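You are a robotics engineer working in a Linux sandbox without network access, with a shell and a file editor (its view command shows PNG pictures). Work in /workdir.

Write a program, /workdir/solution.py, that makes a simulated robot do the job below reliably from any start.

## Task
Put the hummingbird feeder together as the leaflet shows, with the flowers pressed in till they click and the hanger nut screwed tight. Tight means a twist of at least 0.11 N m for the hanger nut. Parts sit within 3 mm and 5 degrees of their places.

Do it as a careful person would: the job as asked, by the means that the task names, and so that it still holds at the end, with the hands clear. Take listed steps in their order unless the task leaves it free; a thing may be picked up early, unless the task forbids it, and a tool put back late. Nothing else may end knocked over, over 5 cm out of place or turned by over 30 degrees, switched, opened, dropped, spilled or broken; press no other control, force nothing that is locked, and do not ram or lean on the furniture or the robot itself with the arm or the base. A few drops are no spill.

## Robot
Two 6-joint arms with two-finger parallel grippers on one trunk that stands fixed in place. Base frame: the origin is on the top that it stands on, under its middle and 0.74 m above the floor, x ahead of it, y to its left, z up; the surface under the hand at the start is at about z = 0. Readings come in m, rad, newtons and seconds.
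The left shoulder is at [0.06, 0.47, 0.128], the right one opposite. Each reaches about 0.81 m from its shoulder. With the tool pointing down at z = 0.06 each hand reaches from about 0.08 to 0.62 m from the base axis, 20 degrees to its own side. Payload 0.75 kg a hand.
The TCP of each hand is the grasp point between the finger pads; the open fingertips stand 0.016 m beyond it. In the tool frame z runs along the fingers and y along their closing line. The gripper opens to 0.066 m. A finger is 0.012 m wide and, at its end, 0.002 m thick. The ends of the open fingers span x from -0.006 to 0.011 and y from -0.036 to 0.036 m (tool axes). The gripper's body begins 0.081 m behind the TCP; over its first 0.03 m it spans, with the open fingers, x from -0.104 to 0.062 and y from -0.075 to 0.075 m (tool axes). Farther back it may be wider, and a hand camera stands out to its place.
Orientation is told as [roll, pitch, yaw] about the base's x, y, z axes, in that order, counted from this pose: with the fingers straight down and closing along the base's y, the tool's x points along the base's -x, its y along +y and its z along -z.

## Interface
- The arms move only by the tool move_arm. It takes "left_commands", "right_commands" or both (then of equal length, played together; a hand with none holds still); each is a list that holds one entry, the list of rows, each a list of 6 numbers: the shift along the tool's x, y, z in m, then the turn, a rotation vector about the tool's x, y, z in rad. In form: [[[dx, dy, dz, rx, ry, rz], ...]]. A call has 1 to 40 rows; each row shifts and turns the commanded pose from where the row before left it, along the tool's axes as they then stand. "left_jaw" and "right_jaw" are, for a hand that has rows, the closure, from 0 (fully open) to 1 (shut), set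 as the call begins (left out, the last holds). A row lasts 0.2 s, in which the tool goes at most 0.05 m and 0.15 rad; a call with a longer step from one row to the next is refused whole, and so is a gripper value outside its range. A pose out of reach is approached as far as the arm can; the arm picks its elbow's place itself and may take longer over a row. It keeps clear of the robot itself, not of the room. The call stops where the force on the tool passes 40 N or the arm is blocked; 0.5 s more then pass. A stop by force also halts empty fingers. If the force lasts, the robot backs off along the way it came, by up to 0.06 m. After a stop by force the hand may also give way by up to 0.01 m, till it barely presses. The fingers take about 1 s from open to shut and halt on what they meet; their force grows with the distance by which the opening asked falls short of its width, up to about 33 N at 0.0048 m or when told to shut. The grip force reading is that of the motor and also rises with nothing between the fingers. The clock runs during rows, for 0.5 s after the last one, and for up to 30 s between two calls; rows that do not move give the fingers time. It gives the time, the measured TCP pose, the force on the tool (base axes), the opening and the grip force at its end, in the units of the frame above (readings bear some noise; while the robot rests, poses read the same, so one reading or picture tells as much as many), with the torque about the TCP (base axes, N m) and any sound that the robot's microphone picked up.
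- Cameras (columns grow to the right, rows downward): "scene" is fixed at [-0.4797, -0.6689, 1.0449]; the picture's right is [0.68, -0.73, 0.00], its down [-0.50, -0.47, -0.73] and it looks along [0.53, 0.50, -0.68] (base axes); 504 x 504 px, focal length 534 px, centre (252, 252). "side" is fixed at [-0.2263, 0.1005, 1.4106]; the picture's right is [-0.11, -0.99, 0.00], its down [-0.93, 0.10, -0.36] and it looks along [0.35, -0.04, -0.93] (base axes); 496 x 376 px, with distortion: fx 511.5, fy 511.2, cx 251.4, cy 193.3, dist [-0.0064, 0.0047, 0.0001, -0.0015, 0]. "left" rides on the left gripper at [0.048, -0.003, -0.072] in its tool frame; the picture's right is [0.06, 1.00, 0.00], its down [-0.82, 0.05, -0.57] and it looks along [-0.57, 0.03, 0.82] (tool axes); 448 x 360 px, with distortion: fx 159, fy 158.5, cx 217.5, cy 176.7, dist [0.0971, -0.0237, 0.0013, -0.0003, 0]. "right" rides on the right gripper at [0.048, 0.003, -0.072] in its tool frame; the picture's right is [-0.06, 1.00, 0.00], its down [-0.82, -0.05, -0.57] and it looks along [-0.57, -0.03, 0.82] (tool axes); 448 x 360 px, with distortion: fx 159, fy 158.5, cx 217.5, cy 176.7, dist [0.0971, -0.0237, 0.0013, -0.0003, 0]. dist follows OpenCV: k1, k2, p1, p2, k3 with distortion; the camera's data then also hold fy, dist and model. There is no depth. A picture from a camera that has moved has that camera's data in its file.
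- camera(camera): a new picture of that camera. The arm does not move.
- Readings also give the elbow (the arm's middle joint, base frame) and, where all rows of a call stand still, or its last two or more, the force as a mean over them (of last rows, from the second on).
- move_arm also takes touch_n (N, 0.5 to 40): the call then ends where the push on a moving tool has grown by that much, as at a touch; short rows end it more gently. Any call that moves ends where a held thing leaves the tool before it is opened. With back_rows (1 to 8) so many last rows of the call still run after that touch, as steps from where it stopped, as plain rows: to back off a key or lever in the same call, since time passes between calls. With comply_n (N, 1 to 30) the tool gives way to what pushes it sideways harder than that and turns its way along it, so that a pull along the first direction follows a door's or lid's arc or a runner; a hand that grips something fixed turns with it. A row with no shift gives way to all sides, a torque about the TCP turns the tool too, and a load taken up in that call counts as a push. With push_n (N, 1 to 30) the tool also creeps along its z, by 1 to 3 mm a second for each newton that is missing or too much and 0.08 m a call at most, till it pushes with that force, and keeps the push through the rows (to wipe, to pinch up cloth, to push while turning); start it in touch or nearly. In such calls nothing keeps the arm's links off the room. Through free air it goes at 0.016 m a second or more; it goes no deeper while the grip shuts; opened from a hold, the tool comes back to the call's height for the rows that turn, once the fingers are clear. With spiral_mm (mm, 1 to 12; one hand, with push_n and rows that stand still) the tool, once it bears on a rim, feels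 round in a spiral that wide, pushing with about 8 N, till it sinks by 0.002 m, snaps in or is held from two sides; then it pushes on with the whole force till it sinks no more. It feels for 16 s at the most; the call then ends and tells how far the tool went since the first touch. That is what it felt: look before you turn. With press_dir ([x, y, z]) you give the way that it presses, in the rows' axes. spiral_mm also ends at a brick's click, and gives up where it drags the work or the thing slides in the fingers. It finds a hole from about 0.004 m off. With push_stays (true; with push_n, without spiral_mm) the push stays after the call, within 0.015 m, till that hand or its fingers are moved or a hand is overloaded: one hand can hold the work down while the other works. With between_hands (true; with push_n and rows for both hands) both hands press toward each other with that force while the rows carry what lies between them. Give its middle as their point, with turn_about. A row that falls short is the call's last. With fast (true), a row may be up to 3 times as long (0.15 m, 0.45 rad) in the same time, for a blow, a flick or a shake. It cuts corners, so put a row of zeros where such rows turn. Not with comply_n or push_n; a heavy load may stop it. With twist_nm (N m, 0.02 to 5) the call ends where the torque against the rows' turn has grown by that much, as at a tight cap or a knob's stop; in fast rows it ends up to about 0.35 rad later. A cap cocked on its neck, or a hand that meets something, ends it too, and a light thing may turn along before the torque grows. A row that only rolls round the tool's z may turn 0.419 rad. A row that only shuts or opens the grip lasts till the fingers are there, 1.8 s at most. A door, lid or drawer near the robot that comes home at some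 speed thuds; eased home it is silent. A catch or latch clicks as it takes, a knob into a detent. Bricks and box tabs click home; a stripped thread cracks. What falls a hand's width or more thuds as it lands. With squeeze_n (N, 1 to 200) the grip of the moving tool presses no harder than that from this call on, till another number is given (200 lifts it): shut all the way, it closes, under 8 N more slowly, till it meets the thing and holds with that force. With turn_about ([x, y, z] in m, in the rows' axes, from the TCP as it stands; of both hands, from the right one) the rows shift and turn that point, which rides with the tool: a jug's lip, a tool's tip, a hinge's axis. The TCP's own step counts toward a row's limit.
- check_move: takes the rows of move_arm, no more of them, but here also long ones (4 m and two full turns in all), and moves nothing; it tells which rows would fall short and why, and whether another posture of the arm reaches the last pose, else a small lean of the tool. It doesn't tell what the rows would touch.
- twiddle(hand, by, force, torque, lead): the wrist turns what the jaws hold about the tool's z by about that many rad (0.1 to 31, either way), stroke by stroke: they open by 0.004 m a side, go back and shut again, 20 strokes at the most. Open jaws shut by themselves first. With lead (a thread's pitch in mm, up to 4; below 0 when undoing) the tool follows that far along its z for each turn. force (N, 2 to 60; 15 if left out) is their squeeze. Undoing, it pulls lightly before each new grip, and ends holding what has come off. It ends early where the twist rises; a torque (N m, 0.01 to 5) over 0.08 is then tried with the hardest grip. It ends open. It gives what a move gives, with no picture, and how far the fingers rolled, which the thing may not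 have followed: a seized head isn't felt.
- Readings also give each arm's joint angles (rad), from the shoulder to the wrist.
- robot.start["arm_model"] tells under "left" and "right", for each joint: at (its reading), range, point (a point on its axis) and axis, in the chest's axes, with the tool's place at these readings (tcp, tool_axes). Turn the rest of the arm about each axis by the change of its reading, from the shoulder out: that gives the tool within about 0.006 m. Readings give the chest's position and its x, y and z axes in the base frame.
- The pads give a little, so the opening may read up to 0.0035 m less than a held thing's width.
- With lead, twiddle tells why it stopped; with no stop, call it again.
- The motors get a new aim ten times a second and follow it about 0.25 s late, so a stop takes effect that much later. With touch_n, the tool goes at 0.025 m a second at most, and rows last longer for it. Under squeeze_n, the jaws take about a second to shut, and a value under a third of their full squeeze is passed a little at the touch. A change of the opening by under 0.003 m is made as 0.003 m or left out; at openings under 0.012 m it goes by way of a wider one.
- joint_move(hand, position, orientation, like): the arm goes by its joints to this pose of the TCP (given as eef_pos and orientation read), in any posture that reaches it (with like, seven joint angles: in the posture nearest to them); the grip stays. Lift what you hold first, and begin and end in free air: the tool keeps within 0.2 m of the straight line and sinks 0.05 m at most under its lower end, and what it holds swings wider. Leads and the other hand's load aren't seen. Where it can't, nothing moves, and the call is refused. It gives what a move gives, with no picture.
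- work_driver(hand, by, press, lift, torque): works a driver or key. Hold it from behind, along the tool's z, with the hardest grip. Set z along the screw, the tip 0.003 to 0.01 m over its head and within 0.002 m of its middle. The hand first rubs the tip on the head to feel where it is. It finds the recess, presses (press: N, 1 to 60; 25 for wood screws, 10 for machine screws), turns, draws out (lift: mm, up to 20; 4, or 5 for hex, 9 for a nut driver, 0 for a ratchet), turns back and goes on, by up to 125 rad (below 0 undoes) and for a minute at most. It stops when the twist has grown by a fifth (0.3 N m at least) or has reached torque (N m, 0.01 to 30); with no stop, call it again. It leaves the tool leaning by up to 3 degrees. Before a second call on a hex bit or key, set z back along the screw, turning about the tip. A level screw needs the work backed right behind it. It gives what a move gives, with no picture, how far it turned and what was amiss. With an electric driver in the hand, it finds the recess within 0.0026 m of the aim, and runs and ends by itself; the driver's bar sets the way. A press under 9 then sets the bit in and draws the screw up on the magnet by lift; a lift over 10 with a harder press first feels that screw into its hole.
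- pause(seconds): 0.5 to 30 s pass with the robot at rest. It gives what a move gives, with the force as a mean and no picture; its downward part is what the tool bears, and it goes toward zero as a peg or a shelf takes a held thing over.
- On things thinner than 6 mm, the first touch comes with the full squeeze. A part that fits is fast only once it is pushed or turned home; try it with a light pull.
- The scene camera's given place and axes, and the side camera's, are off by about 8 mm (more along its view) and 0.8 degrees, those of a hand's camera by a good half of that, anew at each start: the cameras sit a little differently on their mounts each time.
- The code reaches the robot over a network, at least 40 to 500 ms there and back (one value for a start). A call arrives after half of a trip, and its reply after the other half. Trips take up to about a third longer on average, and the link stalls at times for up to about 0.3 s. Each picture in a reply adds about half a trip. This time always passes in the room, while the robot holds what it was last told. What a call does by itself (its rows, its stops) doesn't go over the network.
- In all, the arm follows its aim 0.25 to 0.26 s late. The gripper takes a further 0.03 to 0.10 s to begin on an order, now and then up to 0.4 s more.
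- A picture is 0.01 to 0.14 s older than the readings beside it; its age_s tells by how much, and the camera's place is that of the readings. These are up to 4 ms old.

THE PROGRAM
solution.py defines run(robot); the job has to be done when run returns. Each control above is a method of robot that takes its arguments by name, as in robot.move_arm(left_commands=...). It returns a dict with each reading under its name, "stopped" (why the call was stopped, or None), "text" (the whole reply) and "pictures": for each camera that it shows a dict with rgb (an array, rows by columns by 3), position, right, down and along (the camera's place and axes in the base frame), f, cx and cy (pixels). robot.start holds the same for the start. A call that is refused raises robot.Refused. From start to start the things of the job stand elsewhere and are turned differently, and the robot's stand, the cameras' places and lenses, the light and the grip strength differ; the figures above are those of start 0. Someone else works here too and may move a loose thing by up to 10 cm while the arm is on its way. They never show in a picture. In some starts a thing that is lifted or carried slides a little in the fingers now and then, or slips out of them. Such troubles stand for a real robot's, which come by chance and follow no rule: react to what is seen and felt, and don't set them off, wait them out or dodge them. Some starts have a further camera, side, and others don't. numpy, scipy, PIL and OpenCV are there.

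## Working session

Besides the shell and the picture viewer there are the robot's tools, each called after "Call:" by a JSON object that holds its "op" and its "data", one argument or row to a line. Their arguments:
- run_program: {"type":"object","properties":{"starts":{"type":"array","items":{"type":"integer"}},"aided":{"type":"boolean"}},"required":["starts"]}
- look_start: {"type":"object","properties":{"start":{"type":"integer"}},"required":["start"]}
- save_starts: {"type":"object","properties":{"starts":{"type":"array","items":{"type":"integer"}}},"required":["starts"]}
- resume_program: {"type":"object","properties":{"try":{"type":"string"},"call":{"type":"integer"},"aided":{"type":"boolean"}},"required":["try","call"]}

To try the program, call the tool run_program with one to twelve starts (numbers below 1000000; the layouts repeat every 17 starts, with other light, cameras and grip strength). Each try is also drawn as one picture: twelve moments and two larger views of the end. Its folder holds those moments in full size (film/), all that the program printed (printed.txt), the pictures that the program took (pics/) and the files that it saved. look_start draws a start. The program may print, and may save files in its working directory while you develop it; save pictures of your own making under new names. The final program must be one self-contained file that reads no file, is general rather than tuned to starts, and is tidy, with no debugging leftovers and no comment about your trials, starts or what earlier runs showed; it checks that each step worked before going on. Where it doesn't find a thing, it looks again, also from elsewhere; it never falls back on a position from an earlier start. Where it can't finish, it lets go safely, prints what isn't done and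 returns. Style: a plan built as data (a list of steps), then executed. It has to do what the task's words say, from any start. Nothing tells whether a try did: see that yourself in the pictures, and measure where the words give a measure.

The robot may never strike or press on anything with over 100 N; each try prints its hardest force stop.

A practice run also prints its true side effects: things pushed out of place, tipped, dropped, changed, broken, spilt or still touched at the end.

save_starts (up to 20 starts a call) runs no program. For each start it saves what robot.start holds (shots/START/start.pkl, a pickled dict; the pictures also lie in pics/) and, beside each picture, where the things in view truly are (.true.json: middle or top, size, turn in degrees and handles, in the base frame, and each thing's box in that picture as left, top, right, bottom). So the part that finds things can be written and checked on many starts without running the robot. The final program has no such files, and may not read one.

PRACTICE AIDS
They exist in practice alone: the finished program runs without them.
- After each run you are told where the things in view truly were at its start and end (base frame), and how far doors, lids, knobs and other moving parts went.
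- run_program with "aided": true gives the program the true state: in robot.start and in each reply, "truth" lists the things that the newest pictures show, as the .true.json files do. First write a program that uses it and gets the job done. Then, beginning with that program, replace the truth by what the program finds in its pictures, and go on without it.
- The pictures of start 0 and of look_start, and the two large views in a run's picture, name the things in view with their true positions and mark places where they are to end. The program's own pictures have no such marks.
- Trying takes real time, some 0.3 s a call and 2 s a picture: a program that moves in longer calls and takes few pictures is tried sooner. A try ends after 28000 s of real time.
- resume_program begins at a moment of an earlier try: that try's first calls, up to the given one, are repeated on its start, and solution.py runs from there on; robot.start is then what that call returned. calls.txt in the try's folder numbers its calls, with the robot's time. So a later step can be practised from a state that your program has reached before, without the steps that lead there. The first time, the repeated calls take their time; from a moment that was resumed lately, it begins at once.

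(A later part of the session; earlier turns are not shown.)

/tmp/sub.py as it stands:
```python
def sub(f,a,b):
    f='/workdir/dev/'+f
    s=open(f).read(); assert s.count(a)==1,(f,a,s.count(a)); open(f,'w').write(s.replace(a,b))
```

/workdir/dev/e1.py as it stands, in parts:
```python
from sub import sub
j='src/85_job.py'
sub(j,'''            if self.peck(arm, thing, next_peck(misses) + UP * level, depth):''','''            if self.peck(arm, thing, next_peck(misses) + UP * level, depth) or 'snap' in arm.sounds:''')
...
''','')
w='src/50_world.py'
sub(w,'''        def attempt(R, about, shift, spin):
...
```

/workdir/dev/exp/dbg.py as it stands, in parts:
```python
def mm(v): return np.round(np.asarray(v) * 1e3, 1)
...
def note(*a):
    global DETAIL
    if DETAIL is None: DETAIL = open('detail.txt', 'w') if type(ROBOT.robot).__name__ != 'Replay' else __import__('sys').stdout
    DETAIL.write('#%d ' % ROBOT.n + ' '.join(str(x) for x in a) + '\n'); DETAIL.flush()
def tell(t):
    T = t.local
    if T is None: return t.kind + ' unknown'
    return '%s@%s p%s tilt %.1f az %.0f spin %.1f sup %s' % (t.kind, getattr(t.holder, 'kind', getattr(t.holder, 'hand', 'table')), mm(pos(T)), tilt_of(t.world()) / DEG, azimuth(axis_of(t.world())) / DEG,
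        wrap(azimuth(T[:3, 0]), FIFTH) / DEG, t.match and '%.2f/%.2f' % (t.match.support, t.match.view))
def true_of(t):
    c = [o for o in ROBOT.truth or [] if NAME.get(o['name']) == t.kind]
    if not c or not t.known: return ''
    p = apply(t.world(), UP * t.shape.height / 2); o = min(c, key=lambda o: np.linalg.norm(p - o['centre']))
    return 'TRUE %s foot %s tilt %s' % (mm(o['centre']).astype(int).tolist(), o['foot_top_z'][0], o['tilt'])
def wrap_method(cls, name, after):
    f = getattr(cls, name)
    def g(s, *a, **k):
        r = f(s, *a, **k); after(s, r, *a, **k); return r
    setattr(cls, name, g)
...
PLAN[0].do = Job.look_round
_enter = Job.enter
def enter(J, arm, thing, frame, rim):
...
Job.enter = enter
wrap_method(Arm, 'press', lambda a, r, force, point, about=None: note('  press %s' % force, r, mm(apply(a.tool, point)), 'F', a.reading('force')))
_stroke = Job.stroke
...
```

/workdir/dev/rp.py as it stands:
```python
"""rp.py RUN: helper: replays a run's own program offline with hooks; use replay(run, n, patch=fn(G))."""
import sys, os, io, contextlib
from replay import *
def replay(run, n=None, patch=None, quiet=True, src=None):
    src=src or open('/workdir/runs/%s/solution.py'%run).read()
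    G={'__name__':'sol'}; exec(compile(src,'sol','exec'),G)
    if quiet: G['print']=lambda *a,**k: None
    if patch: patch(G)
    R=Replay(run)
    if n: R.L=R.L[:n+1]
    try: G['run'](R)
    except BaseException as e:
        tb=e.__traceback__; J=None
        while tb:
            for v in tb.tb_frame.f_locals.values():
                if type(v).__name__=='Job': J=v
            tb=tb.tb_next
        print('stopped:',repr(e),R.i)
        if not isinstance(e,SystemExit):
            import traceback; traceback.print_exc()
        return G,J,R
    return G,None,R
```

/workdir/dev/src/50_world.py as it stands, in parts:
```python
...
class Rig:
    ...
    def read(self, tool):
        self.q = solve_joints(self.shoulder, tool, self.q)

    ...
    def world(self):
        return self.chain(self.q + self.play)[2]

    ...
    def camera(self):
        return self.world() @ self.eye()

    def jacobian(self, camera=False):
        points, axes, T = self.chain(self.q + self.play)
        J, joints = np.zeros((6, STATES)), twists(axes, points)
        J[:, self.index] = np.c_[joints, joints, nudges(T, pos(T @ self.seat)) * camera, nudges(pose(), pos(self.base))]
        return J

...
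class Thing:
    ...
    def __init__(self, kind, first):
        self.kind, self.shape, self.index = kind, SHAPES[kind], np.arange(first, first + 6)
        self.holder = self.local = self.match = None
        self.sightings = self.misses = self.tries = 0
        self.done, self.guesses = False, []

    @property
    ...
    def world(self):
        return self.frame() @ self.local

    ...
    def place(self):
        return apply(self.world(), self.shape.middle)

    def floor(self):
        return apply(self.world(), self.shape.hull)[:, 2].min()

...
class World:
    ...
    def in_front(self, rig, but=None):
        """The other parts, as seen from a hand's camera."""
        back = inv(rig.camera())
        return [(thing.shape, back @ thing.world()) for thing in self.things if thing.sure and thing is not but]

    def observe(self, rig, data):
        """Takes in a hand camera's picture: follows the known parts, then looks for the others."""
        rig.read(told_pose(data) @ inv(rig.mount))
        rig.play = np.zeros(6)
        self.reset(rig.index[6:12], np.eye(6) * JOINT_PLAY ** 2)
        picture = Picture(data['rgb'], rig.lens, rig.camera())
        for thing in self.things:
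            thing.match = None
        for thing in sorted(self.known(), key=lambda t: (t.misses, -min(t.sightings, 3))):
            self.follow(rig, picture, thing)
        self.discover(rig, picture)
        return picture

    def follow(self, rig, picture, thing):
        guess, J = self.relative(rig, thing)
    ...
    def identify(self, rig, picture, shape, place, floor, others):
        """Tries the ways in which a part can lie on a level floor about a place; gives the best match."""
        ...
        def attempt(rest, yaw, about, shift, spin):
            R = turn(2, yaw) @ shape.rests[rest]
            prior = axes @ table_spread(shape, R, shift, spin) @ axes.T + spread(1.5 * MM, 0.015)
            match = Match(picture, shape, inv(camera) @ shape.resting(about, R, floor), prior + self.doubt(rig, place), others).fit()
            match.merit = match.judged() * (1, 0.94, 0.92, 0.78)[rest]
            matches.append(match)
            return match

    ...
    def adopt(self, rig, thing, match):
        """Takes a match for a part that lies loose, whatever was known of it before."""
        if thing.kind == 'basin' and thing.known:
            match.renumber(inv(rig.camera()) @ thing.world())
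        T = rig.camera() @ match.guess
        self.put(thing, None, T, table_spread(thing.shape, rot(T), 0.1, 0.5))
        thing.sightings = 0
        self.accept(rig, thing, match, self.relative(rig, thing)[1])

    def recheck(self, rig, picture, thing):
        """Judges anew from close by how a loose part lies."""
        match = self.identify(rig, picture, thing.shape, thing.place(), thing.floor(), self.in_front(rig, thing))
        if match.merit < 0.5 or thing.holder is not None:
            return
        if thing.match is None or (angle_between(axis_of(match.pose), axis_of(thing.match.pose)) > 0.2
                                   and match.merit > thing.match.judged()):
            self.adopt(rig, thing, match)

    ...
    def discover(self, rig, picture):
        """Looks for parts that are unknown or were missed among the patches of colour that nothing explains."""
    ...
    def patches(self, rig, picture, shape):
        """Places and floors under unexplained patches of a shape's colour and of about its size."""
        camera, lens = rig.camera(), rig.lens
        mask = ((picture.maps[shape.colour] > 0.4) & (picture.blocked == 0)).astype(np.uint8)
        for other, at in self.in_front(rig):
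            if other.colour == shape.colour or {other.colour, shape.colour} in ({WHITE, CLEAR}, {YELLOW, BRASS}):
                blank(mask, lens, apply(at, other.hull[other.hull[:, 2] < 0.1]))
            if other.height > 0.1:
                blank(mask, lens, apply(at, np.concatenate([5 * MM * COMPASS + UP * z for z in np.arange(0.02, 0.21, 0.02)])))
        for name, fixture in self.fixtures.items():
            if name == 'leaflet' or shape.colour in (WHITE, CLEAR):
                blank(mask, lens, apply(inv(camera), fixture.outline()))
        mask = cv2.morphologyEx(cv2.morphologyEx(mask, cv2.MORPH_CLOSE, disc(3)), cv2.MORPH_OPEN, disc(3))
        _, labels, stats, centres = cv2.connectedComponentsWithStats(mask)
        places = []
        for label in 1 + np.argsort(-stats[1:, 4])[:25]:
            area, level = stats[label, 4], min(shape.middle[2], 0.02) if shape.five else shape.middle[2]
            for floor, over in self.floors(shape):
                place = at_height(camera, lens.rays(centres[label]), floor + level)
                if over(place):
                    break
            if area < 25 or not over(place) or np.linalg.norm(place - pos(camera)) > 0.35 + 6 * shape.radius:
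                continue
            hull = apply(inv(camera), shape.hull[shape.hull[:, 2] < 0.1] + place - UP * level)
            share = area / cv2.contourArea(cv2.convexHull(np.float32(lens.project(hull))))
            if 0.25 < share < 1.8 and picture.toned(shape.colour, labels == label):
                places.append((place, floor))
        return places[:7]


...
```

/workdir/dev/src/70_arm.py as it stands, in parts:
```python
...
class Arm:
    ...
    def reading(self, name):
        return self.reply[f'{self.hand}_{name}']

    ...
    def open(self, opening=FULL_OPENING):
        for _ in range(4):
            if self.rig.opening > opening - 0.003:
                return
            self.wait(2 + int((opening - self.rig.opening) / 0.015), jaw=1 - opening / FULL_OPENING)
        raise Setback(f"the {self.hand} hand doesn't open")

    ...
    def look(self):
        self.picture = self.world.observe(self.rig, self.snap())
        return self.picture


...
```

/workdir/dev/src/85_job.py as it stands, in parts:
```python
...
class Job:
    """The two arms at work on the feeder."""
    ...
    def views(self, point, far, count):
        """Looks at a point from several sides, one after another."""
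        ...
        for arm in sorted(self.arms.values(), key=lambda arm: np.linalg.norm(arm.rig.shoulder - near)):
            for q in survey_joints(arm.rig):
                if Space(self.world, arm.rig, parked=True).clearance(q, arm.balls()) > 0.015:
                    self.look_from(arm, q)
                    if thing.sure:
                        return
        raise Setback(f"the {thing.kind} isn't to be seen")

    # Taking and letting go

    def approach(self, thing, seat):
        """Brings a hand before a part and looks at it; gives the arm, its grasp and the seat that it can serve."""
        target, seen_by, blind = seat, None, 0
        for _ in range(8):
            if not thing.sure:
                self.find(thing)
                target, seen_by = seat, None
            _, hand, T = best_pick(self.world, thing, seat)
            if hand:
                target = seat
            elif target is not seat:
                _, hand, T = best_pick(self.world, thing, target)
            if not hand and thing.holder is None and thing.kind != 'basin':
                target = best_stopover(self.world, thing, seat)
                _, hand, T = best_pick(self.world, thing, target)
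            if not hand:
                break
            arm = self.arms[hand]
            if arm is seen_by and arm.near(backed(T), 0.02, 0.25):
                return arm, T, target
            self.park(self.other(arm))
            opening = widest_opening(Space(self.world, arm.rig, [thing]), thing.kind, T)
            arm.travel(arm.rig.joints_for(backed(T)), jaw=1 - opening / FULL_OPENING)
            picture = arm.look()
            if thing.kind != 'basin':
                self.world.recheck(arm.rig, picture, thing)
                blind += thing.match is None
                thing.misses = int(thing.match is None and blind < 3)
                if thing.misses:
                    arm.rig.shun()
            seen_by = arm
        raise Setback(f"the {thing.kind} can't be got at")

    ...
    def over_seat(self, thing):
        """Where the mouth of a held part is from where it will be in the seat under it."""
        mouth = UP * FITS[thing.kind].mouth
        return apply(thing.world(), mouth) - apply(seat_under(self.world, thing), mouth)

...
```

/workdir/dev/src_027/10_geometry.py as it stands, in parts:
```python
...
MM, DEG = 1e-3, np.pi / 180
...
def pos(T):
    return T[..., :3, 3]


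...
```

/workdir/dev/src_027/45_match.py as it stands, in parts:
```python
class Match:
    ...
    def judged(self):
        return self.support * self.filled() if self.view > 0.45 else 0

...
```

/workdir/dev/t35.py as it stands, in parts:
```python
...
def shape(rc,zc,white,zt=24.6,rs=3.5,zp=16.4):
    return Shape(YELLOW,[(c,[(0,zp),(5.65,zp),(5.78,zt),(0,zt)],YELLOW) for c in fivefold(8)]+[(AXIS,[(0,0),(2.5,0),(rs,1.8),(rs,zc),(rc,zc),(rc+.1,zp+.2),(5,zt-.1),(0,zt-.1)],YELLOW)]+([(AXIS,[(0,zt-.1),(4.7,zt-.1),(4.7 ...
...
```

```bash
cd /workdir/dev; cat src/70_arm.py src/60_space.py
```

```text
# ---------------------------------------------------------------- moving an arm

USUAL_SAG, USUAL_SLACK = np.array([[0, -11, -10, 0, 0, 0], [7, 8, 9, 4, 5, 7]]) * 1e-3
STIFFNESS = np.array([43, 290, 240, 10, 37, 10])
CARE = np.array([1, 1, 0.6, 0.04, 0.04, 0.02])  # how much shifts and turns of the tool count against each other


class Setback(Exception):
    """A step didn't work out and may be tried again."""


class Arm:
    """Steers one arm in its joints, each of which trails its aim by a friction lag that is learnt on the way."""

    def __init__(self, robot, world, hand):
        self.robot, self.world, self.hand, self.rig = robot, world, hand, world.rigs[hand]
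        self.reply, self.aim, self.synced, self.picture = robot.start, self.rig.q.copy(), False, None
        self.sag, self.slack, self.sounds = USUAL_SAG.copy(), USUAL_SLACK.copy(), ''

    @property
    def q(self):
        return self.rig.q

    @property
    def tool(self):
        return self.rig.world()

    @property
    def load(self):
        return next((thing for thing in self.world.known() if thing.holder is self.rig), None)

    def reading(self, name):
        return self.reply[f'{self.hand}_{name}']

    def take(self, reply):
        """Takes in the robot's reply; false if the arm didn't get through its rows."""
        self.reply, self.rig.play, self.rig.q = reply, np.zeros(6), read_joints(reply, self.hand)
        self.rig.read(read_tool(reply, self.hand))
        self.rig.opening = self.reading('grip_width')
        self.sounds += ' '.join(line for line in reply['text'].lower().splitlines() if 'sound' in line or 'hear' in line)
        if reply['stopped'] or 'out of reach' in reply['text']:
            self.aim, self.synced = self.q.copy(), False
            return False
        return True

    def send(self, aims, jaw=None, **options):
        """Commands the poses of these joint angles, a row each; false if the robot stopped on the way."""
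        for first in range(0, len(aims), 40):
            part = aims[first:first + 40]
            T = linkage(self.rig.shoulder, np.r_[[self.aim], part])[2]
            steps = inv(T[:-1]) @ T[1:]
            options[self.hand + '_commands'] = [np.c_[pos(steps), log_rot(rot(steps))].round(9).tolist()]
            if jaw is not None:
                options[self.hand + '_jaw'] = float(np.clip(jaw, 0, 1))
            try:
                reply = self.robot.move_arm(**options)
            except self.robot.Refused as refusal:
                raise Setback(f'a move was refused: {refusal}') from None
            self.aim = part[-1].copy()
            if not self.take(reply):
                return False
        return True

    def wait(self, rows=1, **options):
        return self.send(np.tile(self.aim, (rows, 1)), **options)

    def sync(self):
        """Makes the commanded pose known again after a stop, by commanding the present pose outright."""
        q = self.q.copy()
        T = linkage(self.rig.shoulder, q)[2]
        try:
            reply = self.robot.joint_move(hand=self.hand, position=pos(T).tolist(), like=np.insert(q * mirror(self.hand), 2, 0).tolist(),
                                          orientation=Rotation.from_matrix(rot(T) @ TOOL_DOWN).as_euler('xyz').tolist())
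        except self.robot.Refused:
            return
        self.aim, self.synced = q, True
        self.take(reply)

    def steer(self, targets, lead=1.0, free=True, **options):
        """Leads the joints through these angles, with each aim ahead by the lag for the way that the joint turns.
        A move that isn't free may end on something, and teaches the lags only if it gets down to its end."""
        lag, way, turned_at, aims = self.aim - self.q, np.zeros(6), self.q.copy(), []
        for target, later in zip(targets, np.r_[targets[1:], targets[-1:]]):
            moving = np.abs(later - turned_at) > 0.0012
            way, turned_at = np.where(moving, np.sign(later - turned_at), way), np.where(moving, later, turned_at)
            aims.append(target + np.where(way != 0, self.sag + way * self.slack * lead, lag))
        done = self.send(subdivide(self.rig.shoulder, self.aim, np.array(aims)), **options)
        if done and (free or np.diff(pos(self.rig.chain(np.array([targets[-1], self.q]))[2])[:, 2]) < 0.0015):
            short = np.clip(targets[-1] - self.q, -0.012, 0.012) * (way != 0)
            self.sag = np.clip(self.sag + 0.4 * short, USUAL_SAG - 0.02, USUAL_SAG + 0.02)
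            self.slack = np.clip(self.slack + 0.1 * short * way, 0.4 * USUAL_SLACK, 2 * USUAL_SLACK)
        return done

    def miss(self, goal, point=np.zeros(3)):
        """The shift and the turn that would take a point of the tool to where a goal pose has it."""
        return np.r_[apply(goal, point) - apply(self.tool, point), log_rot(rot(goal) @ rot(self.tool).T)]

    def near(self, goal, far, angle):
        off = self.miss(goal)
        return np.linalg.norm(off[:3]) < far and np.linalg.norm(off[3:]) < angle

    def correct(self, goal, point, free=True):
        """A small step that takes a point of the tool to its place, with as little motion of the joints as will do."""
        points, axes, T = self.rig.chain(self.q)
        J = twists(axes, points - apply(T, point)) * CARE[:, None]
        step = np.linalg.solve(J.T @ J + 1e-4 * np.eye(6), J.T @ (self.miss(goal, point) * CARE))
        if not self.steer((self.q + step)[None], lead=0.9, free=free):
            raise Setback(f'the {self.hand} hand met something')

    def settle(self, goal, within, point, tries=3):
        for _ in range(tries):
            if np.linalg.norm(self.miss(goal, point) * CARE) > within:
                self.correct(goal, point)

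    def sink(self, level, point, depth):
        """Lowers a point of the tool to a depth under a level pose, in small steps that also correct its drift;
        false if something bears it before that."""
        aim = height = -self.miss(level, point)[2]
        while height > -depth:
            aim, before = min(aim, height) - 0.002, height
            self.correct(shifted(level, UP * aim), point, free=False)
            height = -self.miss(level, point)[2]
            if height - aim > (0.003 if before - height < 0.0005 else 0.007):
                break
        return height <= -depth

    def line(self, goal, step=0.012, **options):
        """Moves the tool straight to a pose, about a step a row and gently at the end."""
        T = self.tool
        spin = log_rot(rot(goal) @ rot(T).T)
        share = easing(max(np.linalg.norm(pos(goal) - pos(T)) / step, np.linalg.norm(spin) / 0.1))
        targets = self.rig.joints_for(pose(pos(T) + share * (pos(goal) - pos(T)), exp_rot(share * spin) @ rot(T)), self.q)
        room = Space(self.world, self.rig).arm_room(np.r_[[self.q], targets])
        if room.min() < min(room[0], 0) - 0.006:
            raise Setback(f'the {self.hand} arm has no room')
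        return self.steer(targets, **options)

    def press(self, force, point, about=None):
        """Has a point of the tool push down with a force, by the joints' stiffness; about are the joint angles to keep to."""
        q = self.q if about is None else about
        points, axes, T = self.rig.chain(q)
        give = -force * np.cross(axes, apply(T, point) - points)[:, 2] / STIFFNESS
        aim = q + self.sag + give + self.slack * np.clip(give / self.slack, -1, 1)
        return self.send(subdivide(self.rig.shoulder, self.aim, np.linspace(self.aim, aim, 4)[1:]))

    def roll(self, angle):
        """Turns the last joint alone; gives the torque that this joint then bears."""
        turned = self.aim + np.eye(6)[5] * angle
        if not self.send(np.linspace(self.aim, turned, 2 + int(abs(angle) / 0.4))[1:]):
            raise Setback(f'the {self.hand} wrist was stopped')
        return -axis_of(read_tool(self.reply, self.hand)) @ self.reading('ft_torque')

    def open(self, opening=FULL_OPENING):
        for _ in range(4):
            if self.rig.opening > opening - 0.003:
                return
            self.wait(2 + int((opening - self.rig.opening) / 0.015), jaw=1 - opening / FULL_OPENING)
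        raise Setback(f"the {self.hand} hand doesn't open")

    def shut(self):
        self.wait(3 + int(self.rig.opening / 0.02), jaw=1)

    def balls(self):
        """The fingers and their load."""
        balls, load = finger_balls(self.rig.opening), self.load
        if load is None:
            return balls
        inside = filling(load.shape)
        return np.r_[balls, np.c_[apply(load.local, inside[:, :3]), inside[:, 3]]]

    def filled(self, kind):
        """Whether the fingers stand as far apart as they do on such a part."""
        return max(FITS[kind].width - 0.006, 0.001) < self.rig.opening < FITS[kind].width + 0.003

    def travel(self, q, **options):
        """Goes round all obstacles to these joint angles."""
        if not self.synced:
            self.sync()
        route = find_route(Space(self.world, self.rig), self.q, q, self.balls())
        if route is None:
            raise Setback(f'the {self.hand} arm has no free way')
        pace = 0.035 if self.load else 0.05
        for a, b in zip(route, route[1:]):
            share = easing(max(np.linalg.norm((b - a) * JOINT_LEVERS) / pace, np.abs(b - a).max() / 0.14))
            if not self.steer(a + share * (b - a), **options):
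                raise Setback(f'the {self.hand} arm was stopped on its way')

    def snap(self):
        """A picture from the hand's camera, once the arm is at rest."""
        self.wait()
        data = self.robot.camera(camera=self.hand)['pictures'][self.hand]
        self.rig.note_mount(read_tool(self.reply, self.hand), told_pose(data))
        return data

    def look(self):
        self.picture = self.world.observe(self.rig, self.snap())
        return self.picture


def easing(steps):
    """Shares of a way, about so many steps long, that slow down towards its end."""
    pace = np.r_[0.5, np.ones(int(steps)), [0.5, 0.2] if steps > 1 else []]
    return np.cumsum(pace)[:, None] / pace.sum()


def subdivide(shoulder, first, aims):
    """Puts in rows wherever a step would be longer than the robot takes."""
    aims = np.r_[[first], aims]
    T = linkage(shoulder, aims)[2]
    steps = inv(T[:-1]) @ T[1:]
    counts = 1 + np.maximum(np.linalg.norm(pos(steps), axis=1) / 0.046, np.linalg.norm(log_rot(rot(steps)), axis=1) / 0.138).astype(int)
    return np.concatenate([np.linspace(a, b, count + 1)[1:] for a, b, count in zip(aims, aims[1:], counts)])


# ---------------------------------------------------------------- free space

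TIP_Z, FULL_OPENING = 0.016, 0.066
FINGER_ENDS = np.array([[-0.002, 0, TIP_Z], [0.010, 0, TIP_Z]])
HUB, FAR = np.array([-0.02, 0, -0.075]), 0.06
PARKED = np.array([-0.25, -0.75, 1.9, 0.0, 1.5, 0.0])


def block(xs, ys, zs, radius):
    return np.array([(*at, radius) for at in product(xs, ys, zs)]) * MM


BODY = np.concatenate([
    block([-17, 17], np.linspace(-60, 60, 7), [-98], 19), block([44], [-14, 14], [-88, -108], 19),
    block([-45, -68, -88], [-8, 8], [-110, -125], 19), block([0], [0], [-130, -160, -195], 40)])


def finger_balls(opening):
    """Balls (x, y, z, radius) in the tool's frame that fill the wedge-shaped fingers."""
    balls = []
    for z in (14.5, 10, 5, -1, -8, -16, -25, -36, -48, -61, -73):
        back = 16 - z
        r = 1 + 0.17 * back
        balls += [(x, side * (opening / 2 / MM + r), z, r) for side in (-1, 1)
                  for x in np.linspace(-4 - 0.2 * back + r, 10.5 + 0.26 * back - r, 3)]
    return np.array(balls) * MM


def link_balls(points):
    """Balls along the upper arm and the forearm, in the base frame."""
    share = np.linspace(0, 1, 9)[:, None]
    shoulder, elbow, wrist = (points[..., k:k + 1, :] for k in (1, 2, 3))
    return np.concatenate([shoulder + share * (elbow - shoulder), elbow + share * (wrist - elbow)], -2), np.repeat([0.06, 0.04], 9)


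def filling(shape):
    """Small balls that fill a part."""
    step = 0.011
    X = np.array(list(product(*[np.arange(-7, 8) * step] * 2, np.arange(0.004, shape.height, step))))
    X = np.r_[X[shape.distance(X) < 0.004], shape.hull[::2]]
    return np.c_[X, np.maximum(-shape.distance(X), 0) - np.maximum(shape.distance(X), 0)]


class Fixture:
    """A box or a wedge that stands on the table and is to be left alone; its front leans back by the given angle."""

    def __init__(self, T, depth, width, height, lean=0.0):
        self.T, self.half, self.lean = T, np.array([depth, width, height]) / 2, lean

    def distance(self, P):
        X = apply(inv(self.T), P)
        out = np.abs(X - self.half * UP) - self.half
        front = X[..., 2] * np.sin(self.lean) - (X[..., 0] + self.half[0]) * np.cos(self.lean)
        return np.maximum(np.linalg.norm(np.maximum(out, 0), axis=-1) + np.minimum(out.max(-1), 0), front)

    def outline(self):
        X = np.array(list(product(*[np.linspace(-1, 1, 5)] * 2, [0, 1, 2]))) * self.half
        return apply(self.T, np.c_[np.maximum(X[:, 0], X[:, 2] * np.tan(self.lean) - self.half[0]), X[:, 1:]])


class Space:
    """What one arm has to keep clear of."""

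    def __init__(self, world, rig, without=(), parked=False):
        self.rig, self.fixtures = rig, list(world.fixtures.values())
        self.bases = [r.shoulder for r in world.rigs.values()]
        self.things = [(t.shape, t.world()) for t in world.known() if not t.rides(rig) and t not in without]
        other = next(r for r in world.rigs.values() if r is not rig)
        points, _, T = other.chain(PARKED * mirror(other.hand) if parked else other.q)
        hand = np.r_[BODY, finger_balls(other.opening)]
        links, radii = link_balls(points)
        self.other = np.c_[np.r_[links, apply(T, hand[:, :3])], np.r_[radii, hand[:, 3]] + 0.012]

    def gap(self, P, table=True):
        """Distance of points from the nearest obstacle, up to FAR; the table and the cover's plate may be left out."""
        flat = P.reshape(-1, 3)
        gap = np.minimum(flat[:, 2] if table else 1.0, np.minimum(0.76 - flat[:, 0], FAR + 0.06))
        for centre, radius, top in [(np.zeros(3), 0.06, 0.2)] + [(base, 0.105, 0.03) for base in self.bases]:
            gap = np.minimum(gap, np.maximum(np.hypot(*(flat - centre).T[:2]) - radius, flat[:, 2] - top))
        for fixture in self.fixtures:
            gap = np.minimum(gap, fixture.distance(flat))
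        for shape, T in self.things:
            near = np.nonzero(((flat - apply(T, shape.middle)) ** 2).sum(1) < (shape.size + GRID_REACH) ** 2)[0]
            X = apply(inv(T), flat[near])
            over_plate = (X[:, 2] > PLATE - 0.002) & (shape is SHAPES['cover'] and T[2, 2] > 0 and not table)
            gap[near] = np.minimum(gap[near], np.where(over_plate, COLLAR.distance(X), shape.distance(X)))
        low, high = self.other[:, :3].min(0) - 0.13, self.other[:, :3].max(0) + 0.13
        near = np.nonzero(((flat > low) & (flat < high)).all(1))[0]
        if len(near):
            gap[near] = np.minimum(gap[near], (cdist(flat[near], self.other[:, :3]) - self.other[:, 3]).min(1))
        return gap.reshape(P.shape[:-1])

    def room(self, T, balls, table=True):
        """The least gap around some balls that ride on these poses."""
        return np.minimum((self.gap(apply(T, balls[:, :3]), table) - balls[:, 3]).min(-1), FAR)

    def arm_room(self, q):
        """The least gap around the arm and the gripper's body, also to the arm's upper part and to the robot's posts."""
        points, _, T = self.rig.chain(q)
        links, radii = link_balls(points)
        own = np.linalg.norm(apply(T, np.r_[BODY[::3, :3], [[0, 0, 0]]])[..., None, :] - links[..., None, :7, :], axis=-1) - 0.075
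        hub = apply(linkage(self.rig.shoulder, q)[2], HUB)
        posts = [np.linalg.norm(hub - np.r_[foot, 0] - UP * np.minimum(hub[..., 2:], top), axis=-1) - apart
                 for foot, top, apart in ((self.rig.shoulder[:2], 0.06, 0.188), ([-0.02, 0], 0.18, 0.122))]
        return np.minimum.reduce([self.room(T, BODY), (self.gap(links[..., 6:, :]) - radii[6:]).min(-1), own.min((-1, -2)), *posts])

    def clearance(self, q, balls):
        """The least gap at these joint angles; balls are the fingers and the load."""
        return np.minimum(self.arm_room(q), self.room(self.rig.chain(q)[2], balls))


def in_range(q, margin=0.0):
    return ((q > JOINT_LOW + margin) & (q < JOINT_HIGH - margin)).all(-1)


def between(a, b, step):
    return np.linspace(a, b, int(np.abs((b - a) * JOINT_LEVERS).sum() / step) + 2)


def find_route(space, start, goal, balls):
    """Joint angles to pass through from start to goal: a shortest path whose legs are checked only when tried."""
    ends = np.array([start, goal])
    margin = min(0.022, space.clearance(ends, balls).min() - 0.002)
    rng = np.random.default_rng(0)
    for scatter, count in ((0, 0), (0.25, 60), (0.7, 250)):
        tools = space.rig.chain(between(start, goal, 0.25))[2]
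        raised = [space.rig.joints_for(shifted(tools, UP * lift - np.r_[(pos(tools[0]) - space.rig.shoulder)[:2], 0] * back))
                  for lift in (0.04, 0.09, 0.16, 0.24) for back in (0, 0.25)]
        nodes = np.concatenate(raised)
        nodes[:, [3, 5]] = np.tile(between(start, goal, 0.25)[:, [3, 5]], (len(raised), 1))
        nodes = np.r_[nodes, nodes[rng.integers(len(nodes), size=count)] + rng.normal(0, scatter, (count, 6))]
        nodes = nodes[in_range(nodes)]
        nodes = np.r_[ends, nodes[space.clearance(nodes, balls) > 0.028]] if len(nodes) else ends
        cost, checked = cdist(nodes * JOINT_LEVERS, nodes * JOINT_LEVERS) + 0.03, set()
        for _ in range(250):
            length, before = dijkstra(cost, indices=1, return_predecessors=True)
            if np.isinf(length[0]):
                break
            path = [0]
            while path[-1] != 1:
                path.append(before[path[-1]])
            for a, b in zip(path, path[1:]):
                if (a, b) not in checked:
                    leg = between(nodes[a], nodes[b], 0.02)
                    from_ends = cdist(leg * JOINT_LEVERS, ends * JOINT_LEVERS).min(1)
                    if (space.clearance(leg, balls) < np.minimum(margin + 0.12 * from_ends, 0.024)).any():
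                        cost[a, b] = cost[b, a] = np.inf
                        break
                    checked.add((a, b))
            else:
                return nodes[path]
    return None
```

```bash
cd /workdir/dev; cat t36.py; cat rec.py; cat src/45_match.py; ls ../runs | tail -5; ls ../runs | wc -l
```

```text
from rp import *
import glob,numpy as np,time
parts=''.join(open(f).read()+'\n' for f in sorted(glob.glob('/workdir/dev/src/*.py')))+open('rec.py').read()+open('viz.py').read()+open('exp/dbg.py').read().split('def wrap_method')[0]
for run in sys.argv[1:]:
    G={'__name__':'sol'}; exec(compile(parts,'sol','exec'),G); R=Replay(run); bp=G['best_patch']; sc=[]
    def f(*a,**k): r=bp(*a,**k); sc.append(round(float(r[0]),2)); return r
    G['best_patch']=f; J=G['Job'](R); t=time.process_time(); J.look_round(); tr={o['name']:o for o in R.start['truth']}
    print(run,sc,[(k,np.round((G['pos'](x.T)-tr[n]['centre'])[:2]*1e3).tolist()) for (k,x),n in zip(J.world.fixtures.items(),('leaflet','flower rack')) if n in tr],[t.kind for t in J.world.things if not t.sure],[(t.kind,int(G['tilt_of'](t.world())*57.3)) for t in J.world.known() if G['tilt_of'](t.world())>0.3],'%.0fs'%(time.process_time()-t),flush=True)
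import pickle, time, traceback, base64, zlib, io
np.set_printoptions(precision=4, suppress=True, linewidth=220)
class Recorder:
    def __init__(s, robot):
        s.robot, s.start, s.Refused, s.n = robot, robot.start, robot.Refused, 0
        s.file = None if type(robot).__name__ == 'Replay' else open('log.pkl', 'wb'); s.log(('start', {}, robot.start)); s.truth = robot.start.get('truth'); s.last = robot.start
    def log(s, item):
        if s.file: pickle.dump(item, s.file); s.file.flush()
    def __getattr__(s, name):
        def call(**kw):
            try: r = getattr(s.robot, name)(**kw)
            except s.Refused as e:
                print('REFUSED', name, e); s.log((name, kw, str(e))); raise
            s.n += 1; s.log((name, kw, r))
            s.truth = r.get('truth')
            if name != 'camera': s.last = r
            odd = [l for l in r['text'].splitlines() if not l.startswith(('stops so', 'time', 'left_', 'right_', 'chest', 'left joints allow', 'right joints allow'))]
            if name != 'camera' and (odd or r['stopped']): note('  t=%s %s %s %s' % (r.get('time'), name, r['stopped'], odd))
            return r
        return call
class Pk(pickle.Pickler):
    def persistent_id(s, o):
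        if isinstance(o, Shape): return next(k for k, v in SHAPES.items() if v is o)
        if isinstance(o, (Match, Picture)): return 'none'
        if isinstance(o, Recorder): return 'robot'
        if isinstance(o, np.ndarray) and o.size > 20000: return 'none'
        if isinstance(o, type) and o.__name__ in ('World','Rig','Thing','Lens','Fixture','Arm','Job','Grasp'): return 'class:' + o.__name__
def freeze(state):
    f = io.BytesIO(); Pk(f).dump(state); return zlib.compress(f.getvalue())
def thaw(blob, robot):
    u = pickle.Unpickler(io.BytesIO(zlib.decompress(blob)))
    u.persistent_load = lambda k: None if k == 'none' else robot if k == 'robot' else globals()[k[6:]] if k.startswith('class:') else SHAPES[k]
    state = u.load()
    for rig in state.world.rigs.values(): rig.lens.grid = rig.lens.rays(np.dstack(np.meshgrid(*(np.arange(0, n, 4) for n in rig.lens.size))))
    return state
def checkpoint(robot, state, name):
    print('CHECKPOINT', name, 'call', robot.n, 't', robot.last.get('time'))
    if robot.file: open('cp_%s.bin' % name, 'wb').write(freeze(state))
class Match:
    """A shape fitted to a picture's edges, from a guess of its pose in the camera's frame and that guess's covariance.

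    `x` is the nudge of the guess that fits best; `H` and `g` are the picture's evidence on it in information form.
    `support` is the share of the outline that was found, `view` the share that could be seen at all.
    """

    def __init__(self, picture, shape, guess, prior, others=()):
        self.picture, self.shape, self.guess, self.prior, self.others = picture, shape, guess, prior, others
        self.x, self.H, self.g = np.zeros(6), np.zeros((6, 6)), np.zeros(6)
        self.support = self.spin_support = self.view = self.count = 0
        self.pixel = np.linalg.norm(apply(guess, shape.middle)) / picture.lens.focal[0]

    @property
    def pose(self):
        return nudged(self.guess, self.x)

    def lay_out(self):
        """Picks the edge points that the camera should see; false if they are too few."""
        T, lens = self.pose, self.picture.lens
        X, side, kind, hue, spun = self.shape.edges(pos(inv(T)), lens.focal[0])
        telling = kind <= HOLE
        if telling.sum() < 6:
            return False
        C = apply(T, X)
        keep = self.picture.free(lens.project(C))
        depth = np.linalg.norm(C, axis=1)
        beside = unit(C + side @ rot(T).T * (1.5 * depth / lens.focal[0])[:, None])
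        for other, at in self.others:
            near = keep & (np.linalg.norm(np.cross(beside, apply(at, other.middle)), axis=1) < other.size)
            if near.any():
                hit = other.cast(pos(inv(at)), beside[near] @ rot(at))
                keep[near] = hit > depth[near] - 3 * MM - 3 * self.pixel
                alike = np.isfinite(hit) & ((other.colour == self.shape.colour) | (self.shape.colour == CLEAR))
                kind[near] = np.where(alike & (kind[near] == OUTLINE), STEP, kind[near])
        self.view = keep[telling].mean()
        self.points, self.side, self.kind, self.hue, self.spun = (v[keep] for v in (X, side, kind, hue, spun))
        self.count = (self.kind <= HOLE).sum()
        return self.count >= 8

    def linearise(self):
        T, lens = self.pose, self.picture.lens
        C, side = apply(T, self.points), self.side @ rot(T).T
        slopes = lens.slopes(C)
        normal = unit((slopes @ np.cross(side, C)[..., None])[:, ::-1, 0] * [1, -1])
        pull = (normal[:, None] @ slopes)[:, 0]
        sign = np.sign((pull * side).sum(1))[:, None]
        self.uv, self.normal = lens.project(C), normal * sign
        self.J = np.c_[pull, np.cross(C - pos(T), pull)] * sign

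    def slide(self):
        """Finds the shape's colour by sliding its outline about; gives what is left of the covariance."""
        centre = apply(self.pose, self.shape.middle)
        slope = self.picture.lens.slopes(centre)
        J = np.c_[slope, np.cross(centre - pos(self.pose), slope)]
        S = J @ self.prior @ J.T + np.eye(2)
        reach = min(3.2 * np.sqrt(np.linalg.eigvalsh(S)[1]), 70)
        pick = np.nonzero((self.kind == OUTLINE) & (self.hue == self.shape.colour) & (self.hue != MIRROR))[0]
        if reach < 5 or len(pick) < 8:
            return self.prior
        pick = pick[::len(pick) // 70 + 1]
        step = max(reach / 24, 1)
        shifts = np.dstack(np.meshgrid(*[np.arange(-reach, reach, step)] * 2)).reshape(-1, 2)
        unlikely = (shifts @ np.linalg.inv(S) * shifts).sum(1)
        shifts, unlikely = shifts[unlikely < 11], unlikely[unlikely < 11]
        colour = cv2.GaussianBlur(self.picture.maps[self.shape.colour], (0, 0), 0.5 * step + 0.3)
        at, across = self.uv[pick] + shifts[:, None], self.normal[pick] * (1 + 0.5 * step)
        score = ((sample(colour, at - across) - sample(colour, at + across)) * self.picture.free(at)).mean(1)
        gain = self.prior @ J.T @ np.linalg.inv(S)
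        self.x = gain @ shifts[np.argmax(score - 0.008 * unlikely)]
        return self.prior - gain @ J @ self.prior

    def measure(self, reach):
        self.linearise()
        self.offset, self.clear = self.picture.find_edges(self.uv, self.normal, self.kind, self.hue, reach)
        found = (self.clear > 0.25) & (np.abs(self.offset) < np.clip(0.7 * MM / self.pixel, 0.9, 1.5))
        self.support = found[self.kind <= HOLE].mean()
        self.spin_support = found[self.spun].sum() / max(self.spun.sum(), 8)

    def solve(self, reach):
        """One robust step; two further unknowns take up the blur's swelling of outlines and holes."""
        A = np.c_[self.J, self.kind == OUTLINE, self.kind == HOLE]
        target, rest = self.offset + self.J @ self.x, self.offset
        trust = self.clear * np.where(self.kind <= HOLE, 1, 0.5) * min(1, 60 / len(A)) / 0.4 ** 2
        for scale in (reach, 0.4 * reach, 0.25 * reach):
            weight = trust / (1 + (rest / scale) ** 2)
            H, g = A.T @ (A * weight[:, None]) + np.diag([0] * 6 + [16, 8]), A.T @ (weight * target)
            share = H[:6, 6:] @ np.linalg.inv(H[6:, 6:])
            self.H, self.g = H[:6, :6] - share @ H[6:, :6], g[:6] - share @ g[6:]
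            self.x = self.prior @ np.linalg.solve(self.H @ self.prior + np.eye(6), self.g)
            rest = target - A @ np.r_[self.x, np.linalg.solve(H[6:, 6:], g[6:] - H[6:, :6] @ self.x)]

    def fit(self):
        if not self.lay_out():
            return self
        self.linearise()
        left = self.slide()
        reach = int(np.clip(2.5 * np.sqrt((self.J @ left * self.J).sum(1).mean()) + 1, 2, 9))
        for k, now in enumerate([r for r in (9, 6, 4, 3) if r <= reach + 1] + [2, 2]):
            if k % 2 == 0 and self.x.any() and not self.lay_out():
                self.support = 0
                return self
            self.measure(now)
            self.solve(now)
        self.measure(2)
        return self

    def spin(self):
        """The turn about its own axis at which a fivefold shape's features lie best."""
        def score(angle):
            trial = Match(self.picture, self.shape, self.pose @ pose(R=turn(2, angle)), self.prior, self.others)
            if not trial.lay_out():
                return 0
            trial.measure(4)
            return (trial.clear * np.exp(-(trial.offset / 2.5) ** 2))[trial.spun].sum() / max(trial.spun.sum(), 8)

        return max(np.arange(-FIFTH / 2, FIFTH / 2, FIFTH / (16 if self.shape.radius > 0.03 else 6)), key=score)

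    def renumber(self, like):
        """Turns the guess of a fivefold shape by as many fifths as bring it nearest to another pose."""
        fifths = np.round(azimuth((inv(self.guess) @ like)[:3, 0]) / FIFTH)
        self.guess = self.guess @ pose(R=turn(2, fifths * FIFTH))

    def filled(self):
        """How well the fitted shape and its colour cover each other, from 0 to 1."""
        T, lens, shape = self.pose, self.picture.lens, self.shape
        centre = apply(T, shape.middle)
        steps = np.linspace(-1, 1, 22) * min(shape.size, 1.3 * shape.radius if shape.five else 1)
        rays = unit(centre + np.dstack(np.meshgrid(steps, steps)).reshape(-1, 2) @ facing(centre)[:, :2].T)
        rays = rays[self.picture.free(lens.project(rays))]
        if not len(rays):
            return 0
        colour = sample(self.picture.maps[shape.colour], lens.project(rays)) > 0.25
        body = allowed = np.isfinite(shape.cast(pos(inv(T)), rays @ rot(T)))
        if len(shape.loose):
            loop = apply(T, UP * shape.loose[:, 1].mean())
            allowed = body | (np.linalg.norm(np.cross(rays, loop), axis=1) < shape.loose[:, 0].max() + self.pixel)
        stray = (colour & ~allowed).sum()
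        return min(1.0, 1.25 * (colour & body).sum() / max(body.sum() + 1.5 * stray, 1))

    def judged(self):
        return self.support * self.filled() if self.view > 0.45 else 0

    def blur(self):
        """Covariance of what the shape's model leaves open, however sharp the picture."""
        centre = apply(self.pose, self.shape.middle)
        across = 0.1 * MM + 0.1 * self.pixel
        return spread([across, across, across + 0.003 * np.linalg.norm(centre)], 2 * across / self.shape.radius, facing(centre))


027_start9
028_start0
028_start1
029_start0
029_start1
47
```

```bash
cd /workdir/dev; cat > e.py <<'EOF'
from sub import sub
sub('src/50_world.py', """        self.sightings = self.misses = self.tries = 0
        self.done, self.guesses = False, []
""", """        self.sightings = self.misses = self.tries = 0
        self.done, self.guesses, self.judged_from = False, [], np.inf
""")
sub('src/50_world.py', """            self.follow(rig, picture, thing)
        self.discover(rig, picture)
""", """            self.follow(rig, picture, thing)
            if thing.match and rig.range_to(thing.place()) < 0.75 * thing.judged_from:
                self.recheck(rig, picture, thing)
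        self.discover(rig, picture)
""")
sub('src/50_world.py', """    def jacobian(self, camera=False):
        points""", """    def range_to(self, place):
        return np.linalg.norm(place - pos(self.camera()))

    def jacobian(self, camera=False):
        points""")
sub('src/50_world.py', """            match.merit = match.judged() * (1, 0.94, 0.92, 0.78)[rest]
""", """            match.merit = match.judged() * (1, 0.94, 0.92, 0.78)[rest] ** max(rig.range_to(place) / 0.15, 1)
""")
sub('src/50_world.py', """        thing.sightings = 0
        self.accept""", """        thing.sightings, thing.judged_from = 0, rig.range_to(thing.place())
        self.accept""")
sub('src/50_world.py', """        \"\"\"Judges anew from close by how a loose part lies.\"\"\"
        match = self.identify(rig, picture, thing.shape, thing.place(), thing.floor(), self.in_front(rig, thing))
        if match.merit < 0.5 or thing.holder is not None:
            return
""", """        \"\"\"Judges anew how a loose part lies.\"\"\"
        if thing.holder is not None or thing.kind == 'basin':
            return
        match = self.identify(rig, picture, thing.shape, thing.place(), thing.floor(), self.in_front(rig, thing))
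        if match.merit < 0.5:
            return
        thing.judged_from = rig.range_to(thing.place())
""")
sub('src/50_world.py', "np.linalg.norm(place - pos(camera)) > 0.35 + 6 * shape.radius", "rig.range_to(place) > 0.35 + 6 * shape.radius")
sub('src/85_job.py', """        picture = arm.look()
        if thing.kind != 'basin':
            self.world.recheck(arm.rig, picture, thing)

    # Carrying""", """        self.world.recheck(arm.rig, arm.look(), thing)

    # Carrying""")
EOF
python3 e.py; grep -n "def approach" -A34 src/85_job.py | head -5; cat sub.py
```

```text
96:    def approach(self, thing, seat):
97-        """Brings a hand before a part and looks at it; gives the arm, its grasp and the seat that it can serve."""
98-        target, seen_by, blind = seat, None, 0
99-        for _ in range(8):
100-            if not thing.sure:
def sub(f,a,b):
    f='/workdir/dev/'+f
    s=open(f).read(); assert s.count(a)==1,(f,a,s.count(a)); open(f,'w').write(s.replace(a,b))
```

```bash
cd /workdir/dev; cat > e.py <<'EOF'
from sub import sub
sub('src/85_job.py', """            if not hand and thing.holder is None and thing.kind != 'basin':
                target = best_stopover""", """            if not hand and thing.holder is None and thing.kind != 'basin':
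                if thing.judged_from > 0.28 and self.study(thing):
                    continue
                target = best_stopover""")
sub('src/85_job.py', """    # Taking and letting go
""", """    def study(self, thing):
        \"\"\"Judges from close by how a loose part lies; true if that came off.\"\"\"
        for arm in self.views(thing.place(), 0.2, 2):
            self.world.recheck(arm.rig, arm.picture, thing)
            if thing.judged_from < 0.28:
                return True
        return False

    # Taking and letting go
""")
s=open('exp/dbg.py').read()
a=s.index('_enter = Job.enter'); b=s.index("wrap_method(Arm, 'press'")
s=s[:a]+'''wrap_method(Job, 'peck', lambda j, r, arm, t, offset, depth: note('  PECK', t.kind, 'aim', mm(offset), 'got', mm(j.over_seat(t)), r, 'F', arm.reading('force')))
wrap_method(Job, 'move_feeder', lambda j, r, shift: note('MOVED FEEDER', mm(shift.by), '%.0f' % (shift.spin / DEG), tell(j.world['basin']), true_of(j.world['basin'])))
wrap_method(Job, 'study', lambda j, r, t: note('STUDY', r, tell(t), true_of(t)))
'''+s[b:]
open('exp/dbg.py','w').write(s)
EOF
python3 e.py; (python3 t36.py 026_start{0,1,2,3} 027_start{4,5,6,7} > o1.txt 2>&1 &) ; ls ../runs | grep -E '^02[67]'; cat mksnaps.py
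```

```text
026_start0
026_start2
026_start3
026_start4
027_start1
027_start10
027_start11
027_start12
027_start13
027_start14
027_start15
027_start5
027_start6
027_start7
027_start8
027_start9
from rp import *
import pickle,sys,io,contextlib,types
for run in sys.argv[1:]:
    S={}
    def patch(G):
        A=G['Arm']; snap=A.snap
        def s(a):
            d=snap(a); S[a.robot.n]=(a.hand,G['freeze'](types.SimpleNamespace(world=a.world))); return d
        A.snap=s
    with contextlib.redirect_stdout(io.StringIO()): replay(run,107 if run=='026_start2' else 330 if run in('027_start6',) else None,patch)
    pickle.dump(S,open('/workdir/runs/%s/snaps.pkl'%run,'wb')); print(run,len(S),flush=True)
```

```bash
cd /workdir/dev; pkill -f t36.py; (python3 t36.py 026_start{0,2,3,4} 027_start{1,5,6,7} > o1.txt 2>&1 &) ; python3 t36.py 027_start{8,9,10,11,12,13,14,15} > o2.txt 2>&1; sleep 20; cat o1.txt o2.txt
```

```text
026_start0 [0.85, 0.88] [('leaflet', [6.0, 3.0]), ('rack', [5.0, 3.0])] [] [('nut', 91)] 9s
026_start2 [0.88, 0.63] [('leaflet', [9.0, -8.0]), ('rack', [4.0, -4.0])] ['moat'] [('moat', 94), ('nut', 90)] 11s
026_start3 [0.86, 0.56] [('leaflet', [10.0, -0.0]), ('rack', [5.0, 1.0])] ['moat'] [('moat', 85), ('nut', 89)] 11s
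026_start4 [0.82, 0.66] [('leaflet', [2.0, 4.0]), ('rack', [2.0, 2.0])] [] [('nut', 88)] 9s
027_start1 [0.86, 0.8] [('leaflet', [13.0, 9.0]), ('rack', [14.0, 0.0])] [] [('nut', 87), ('flower', 179)] 11s
027_start5 [0.88, 0.87] [('leaflet', [-0.0, 4.0]), ('rack', [-1.0, 3.0])] [] [('nut', 87)] 10s
027_start6 [0.85, 0.58] [('leaflet', [3.0, 2.0]), ('rack', [6.0, 2.0])] [] [('nut', 89)] 9s
027_start7 [0.82, 0.72] [('leaflet', [5.0, -6.0]), ('rack', [-3.0, 0.0])] [] [('nut', 90), ('flower', 178)] 10s
027_start8 [0.86, 0.78] [('leaflet', [-6.0, 2.0]), ('rack', [-5.0, 0.0])] [] [('nut', 88)] 11s
027_start9 [0.88, 0.91] [('leaflet', [-2.0, 11.0]), ('rack', [-1.0, 1.0])] ['flower'] [('nut', 90)] 11s
027_start10 [0.76, 0.68] [('leaflet', [-2.0, 6.0]), ('rack', [2.0, 3.0])] [] [('nut', 89)] 10s
027_start11 [0.84, 0.74] [('leaflet', [13.0, -12.0]), ('rack', [3.0, -6.0])] [] [('nut', 88), ('flower', 58)] 11s
027_start12 [0.87, 0.87] [('leaflet', [6.0, -15.0]), ('rack', [-10.0, -6.0])] [] [('nut', 91)] 8s
027_start13 [0.85, 0.63] [('leaflet', [2.0, -6.0]), ('rack', [1.0, -1.0])] [] [('nut', 90)] 10s
027_start14 [0.86, 0.55] [('leaflet', [2.0, 3.0]), ('rack', [-1.0, 1.0])] [] [('nut', 88)] 12s
027_start15 [0.81, 0.66] [('leaflet', [6.0, 1.0]), ('rack', [5.0, 2.0])] ['flower'] [('nut', 89), ('flower', 177)] 12s
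```

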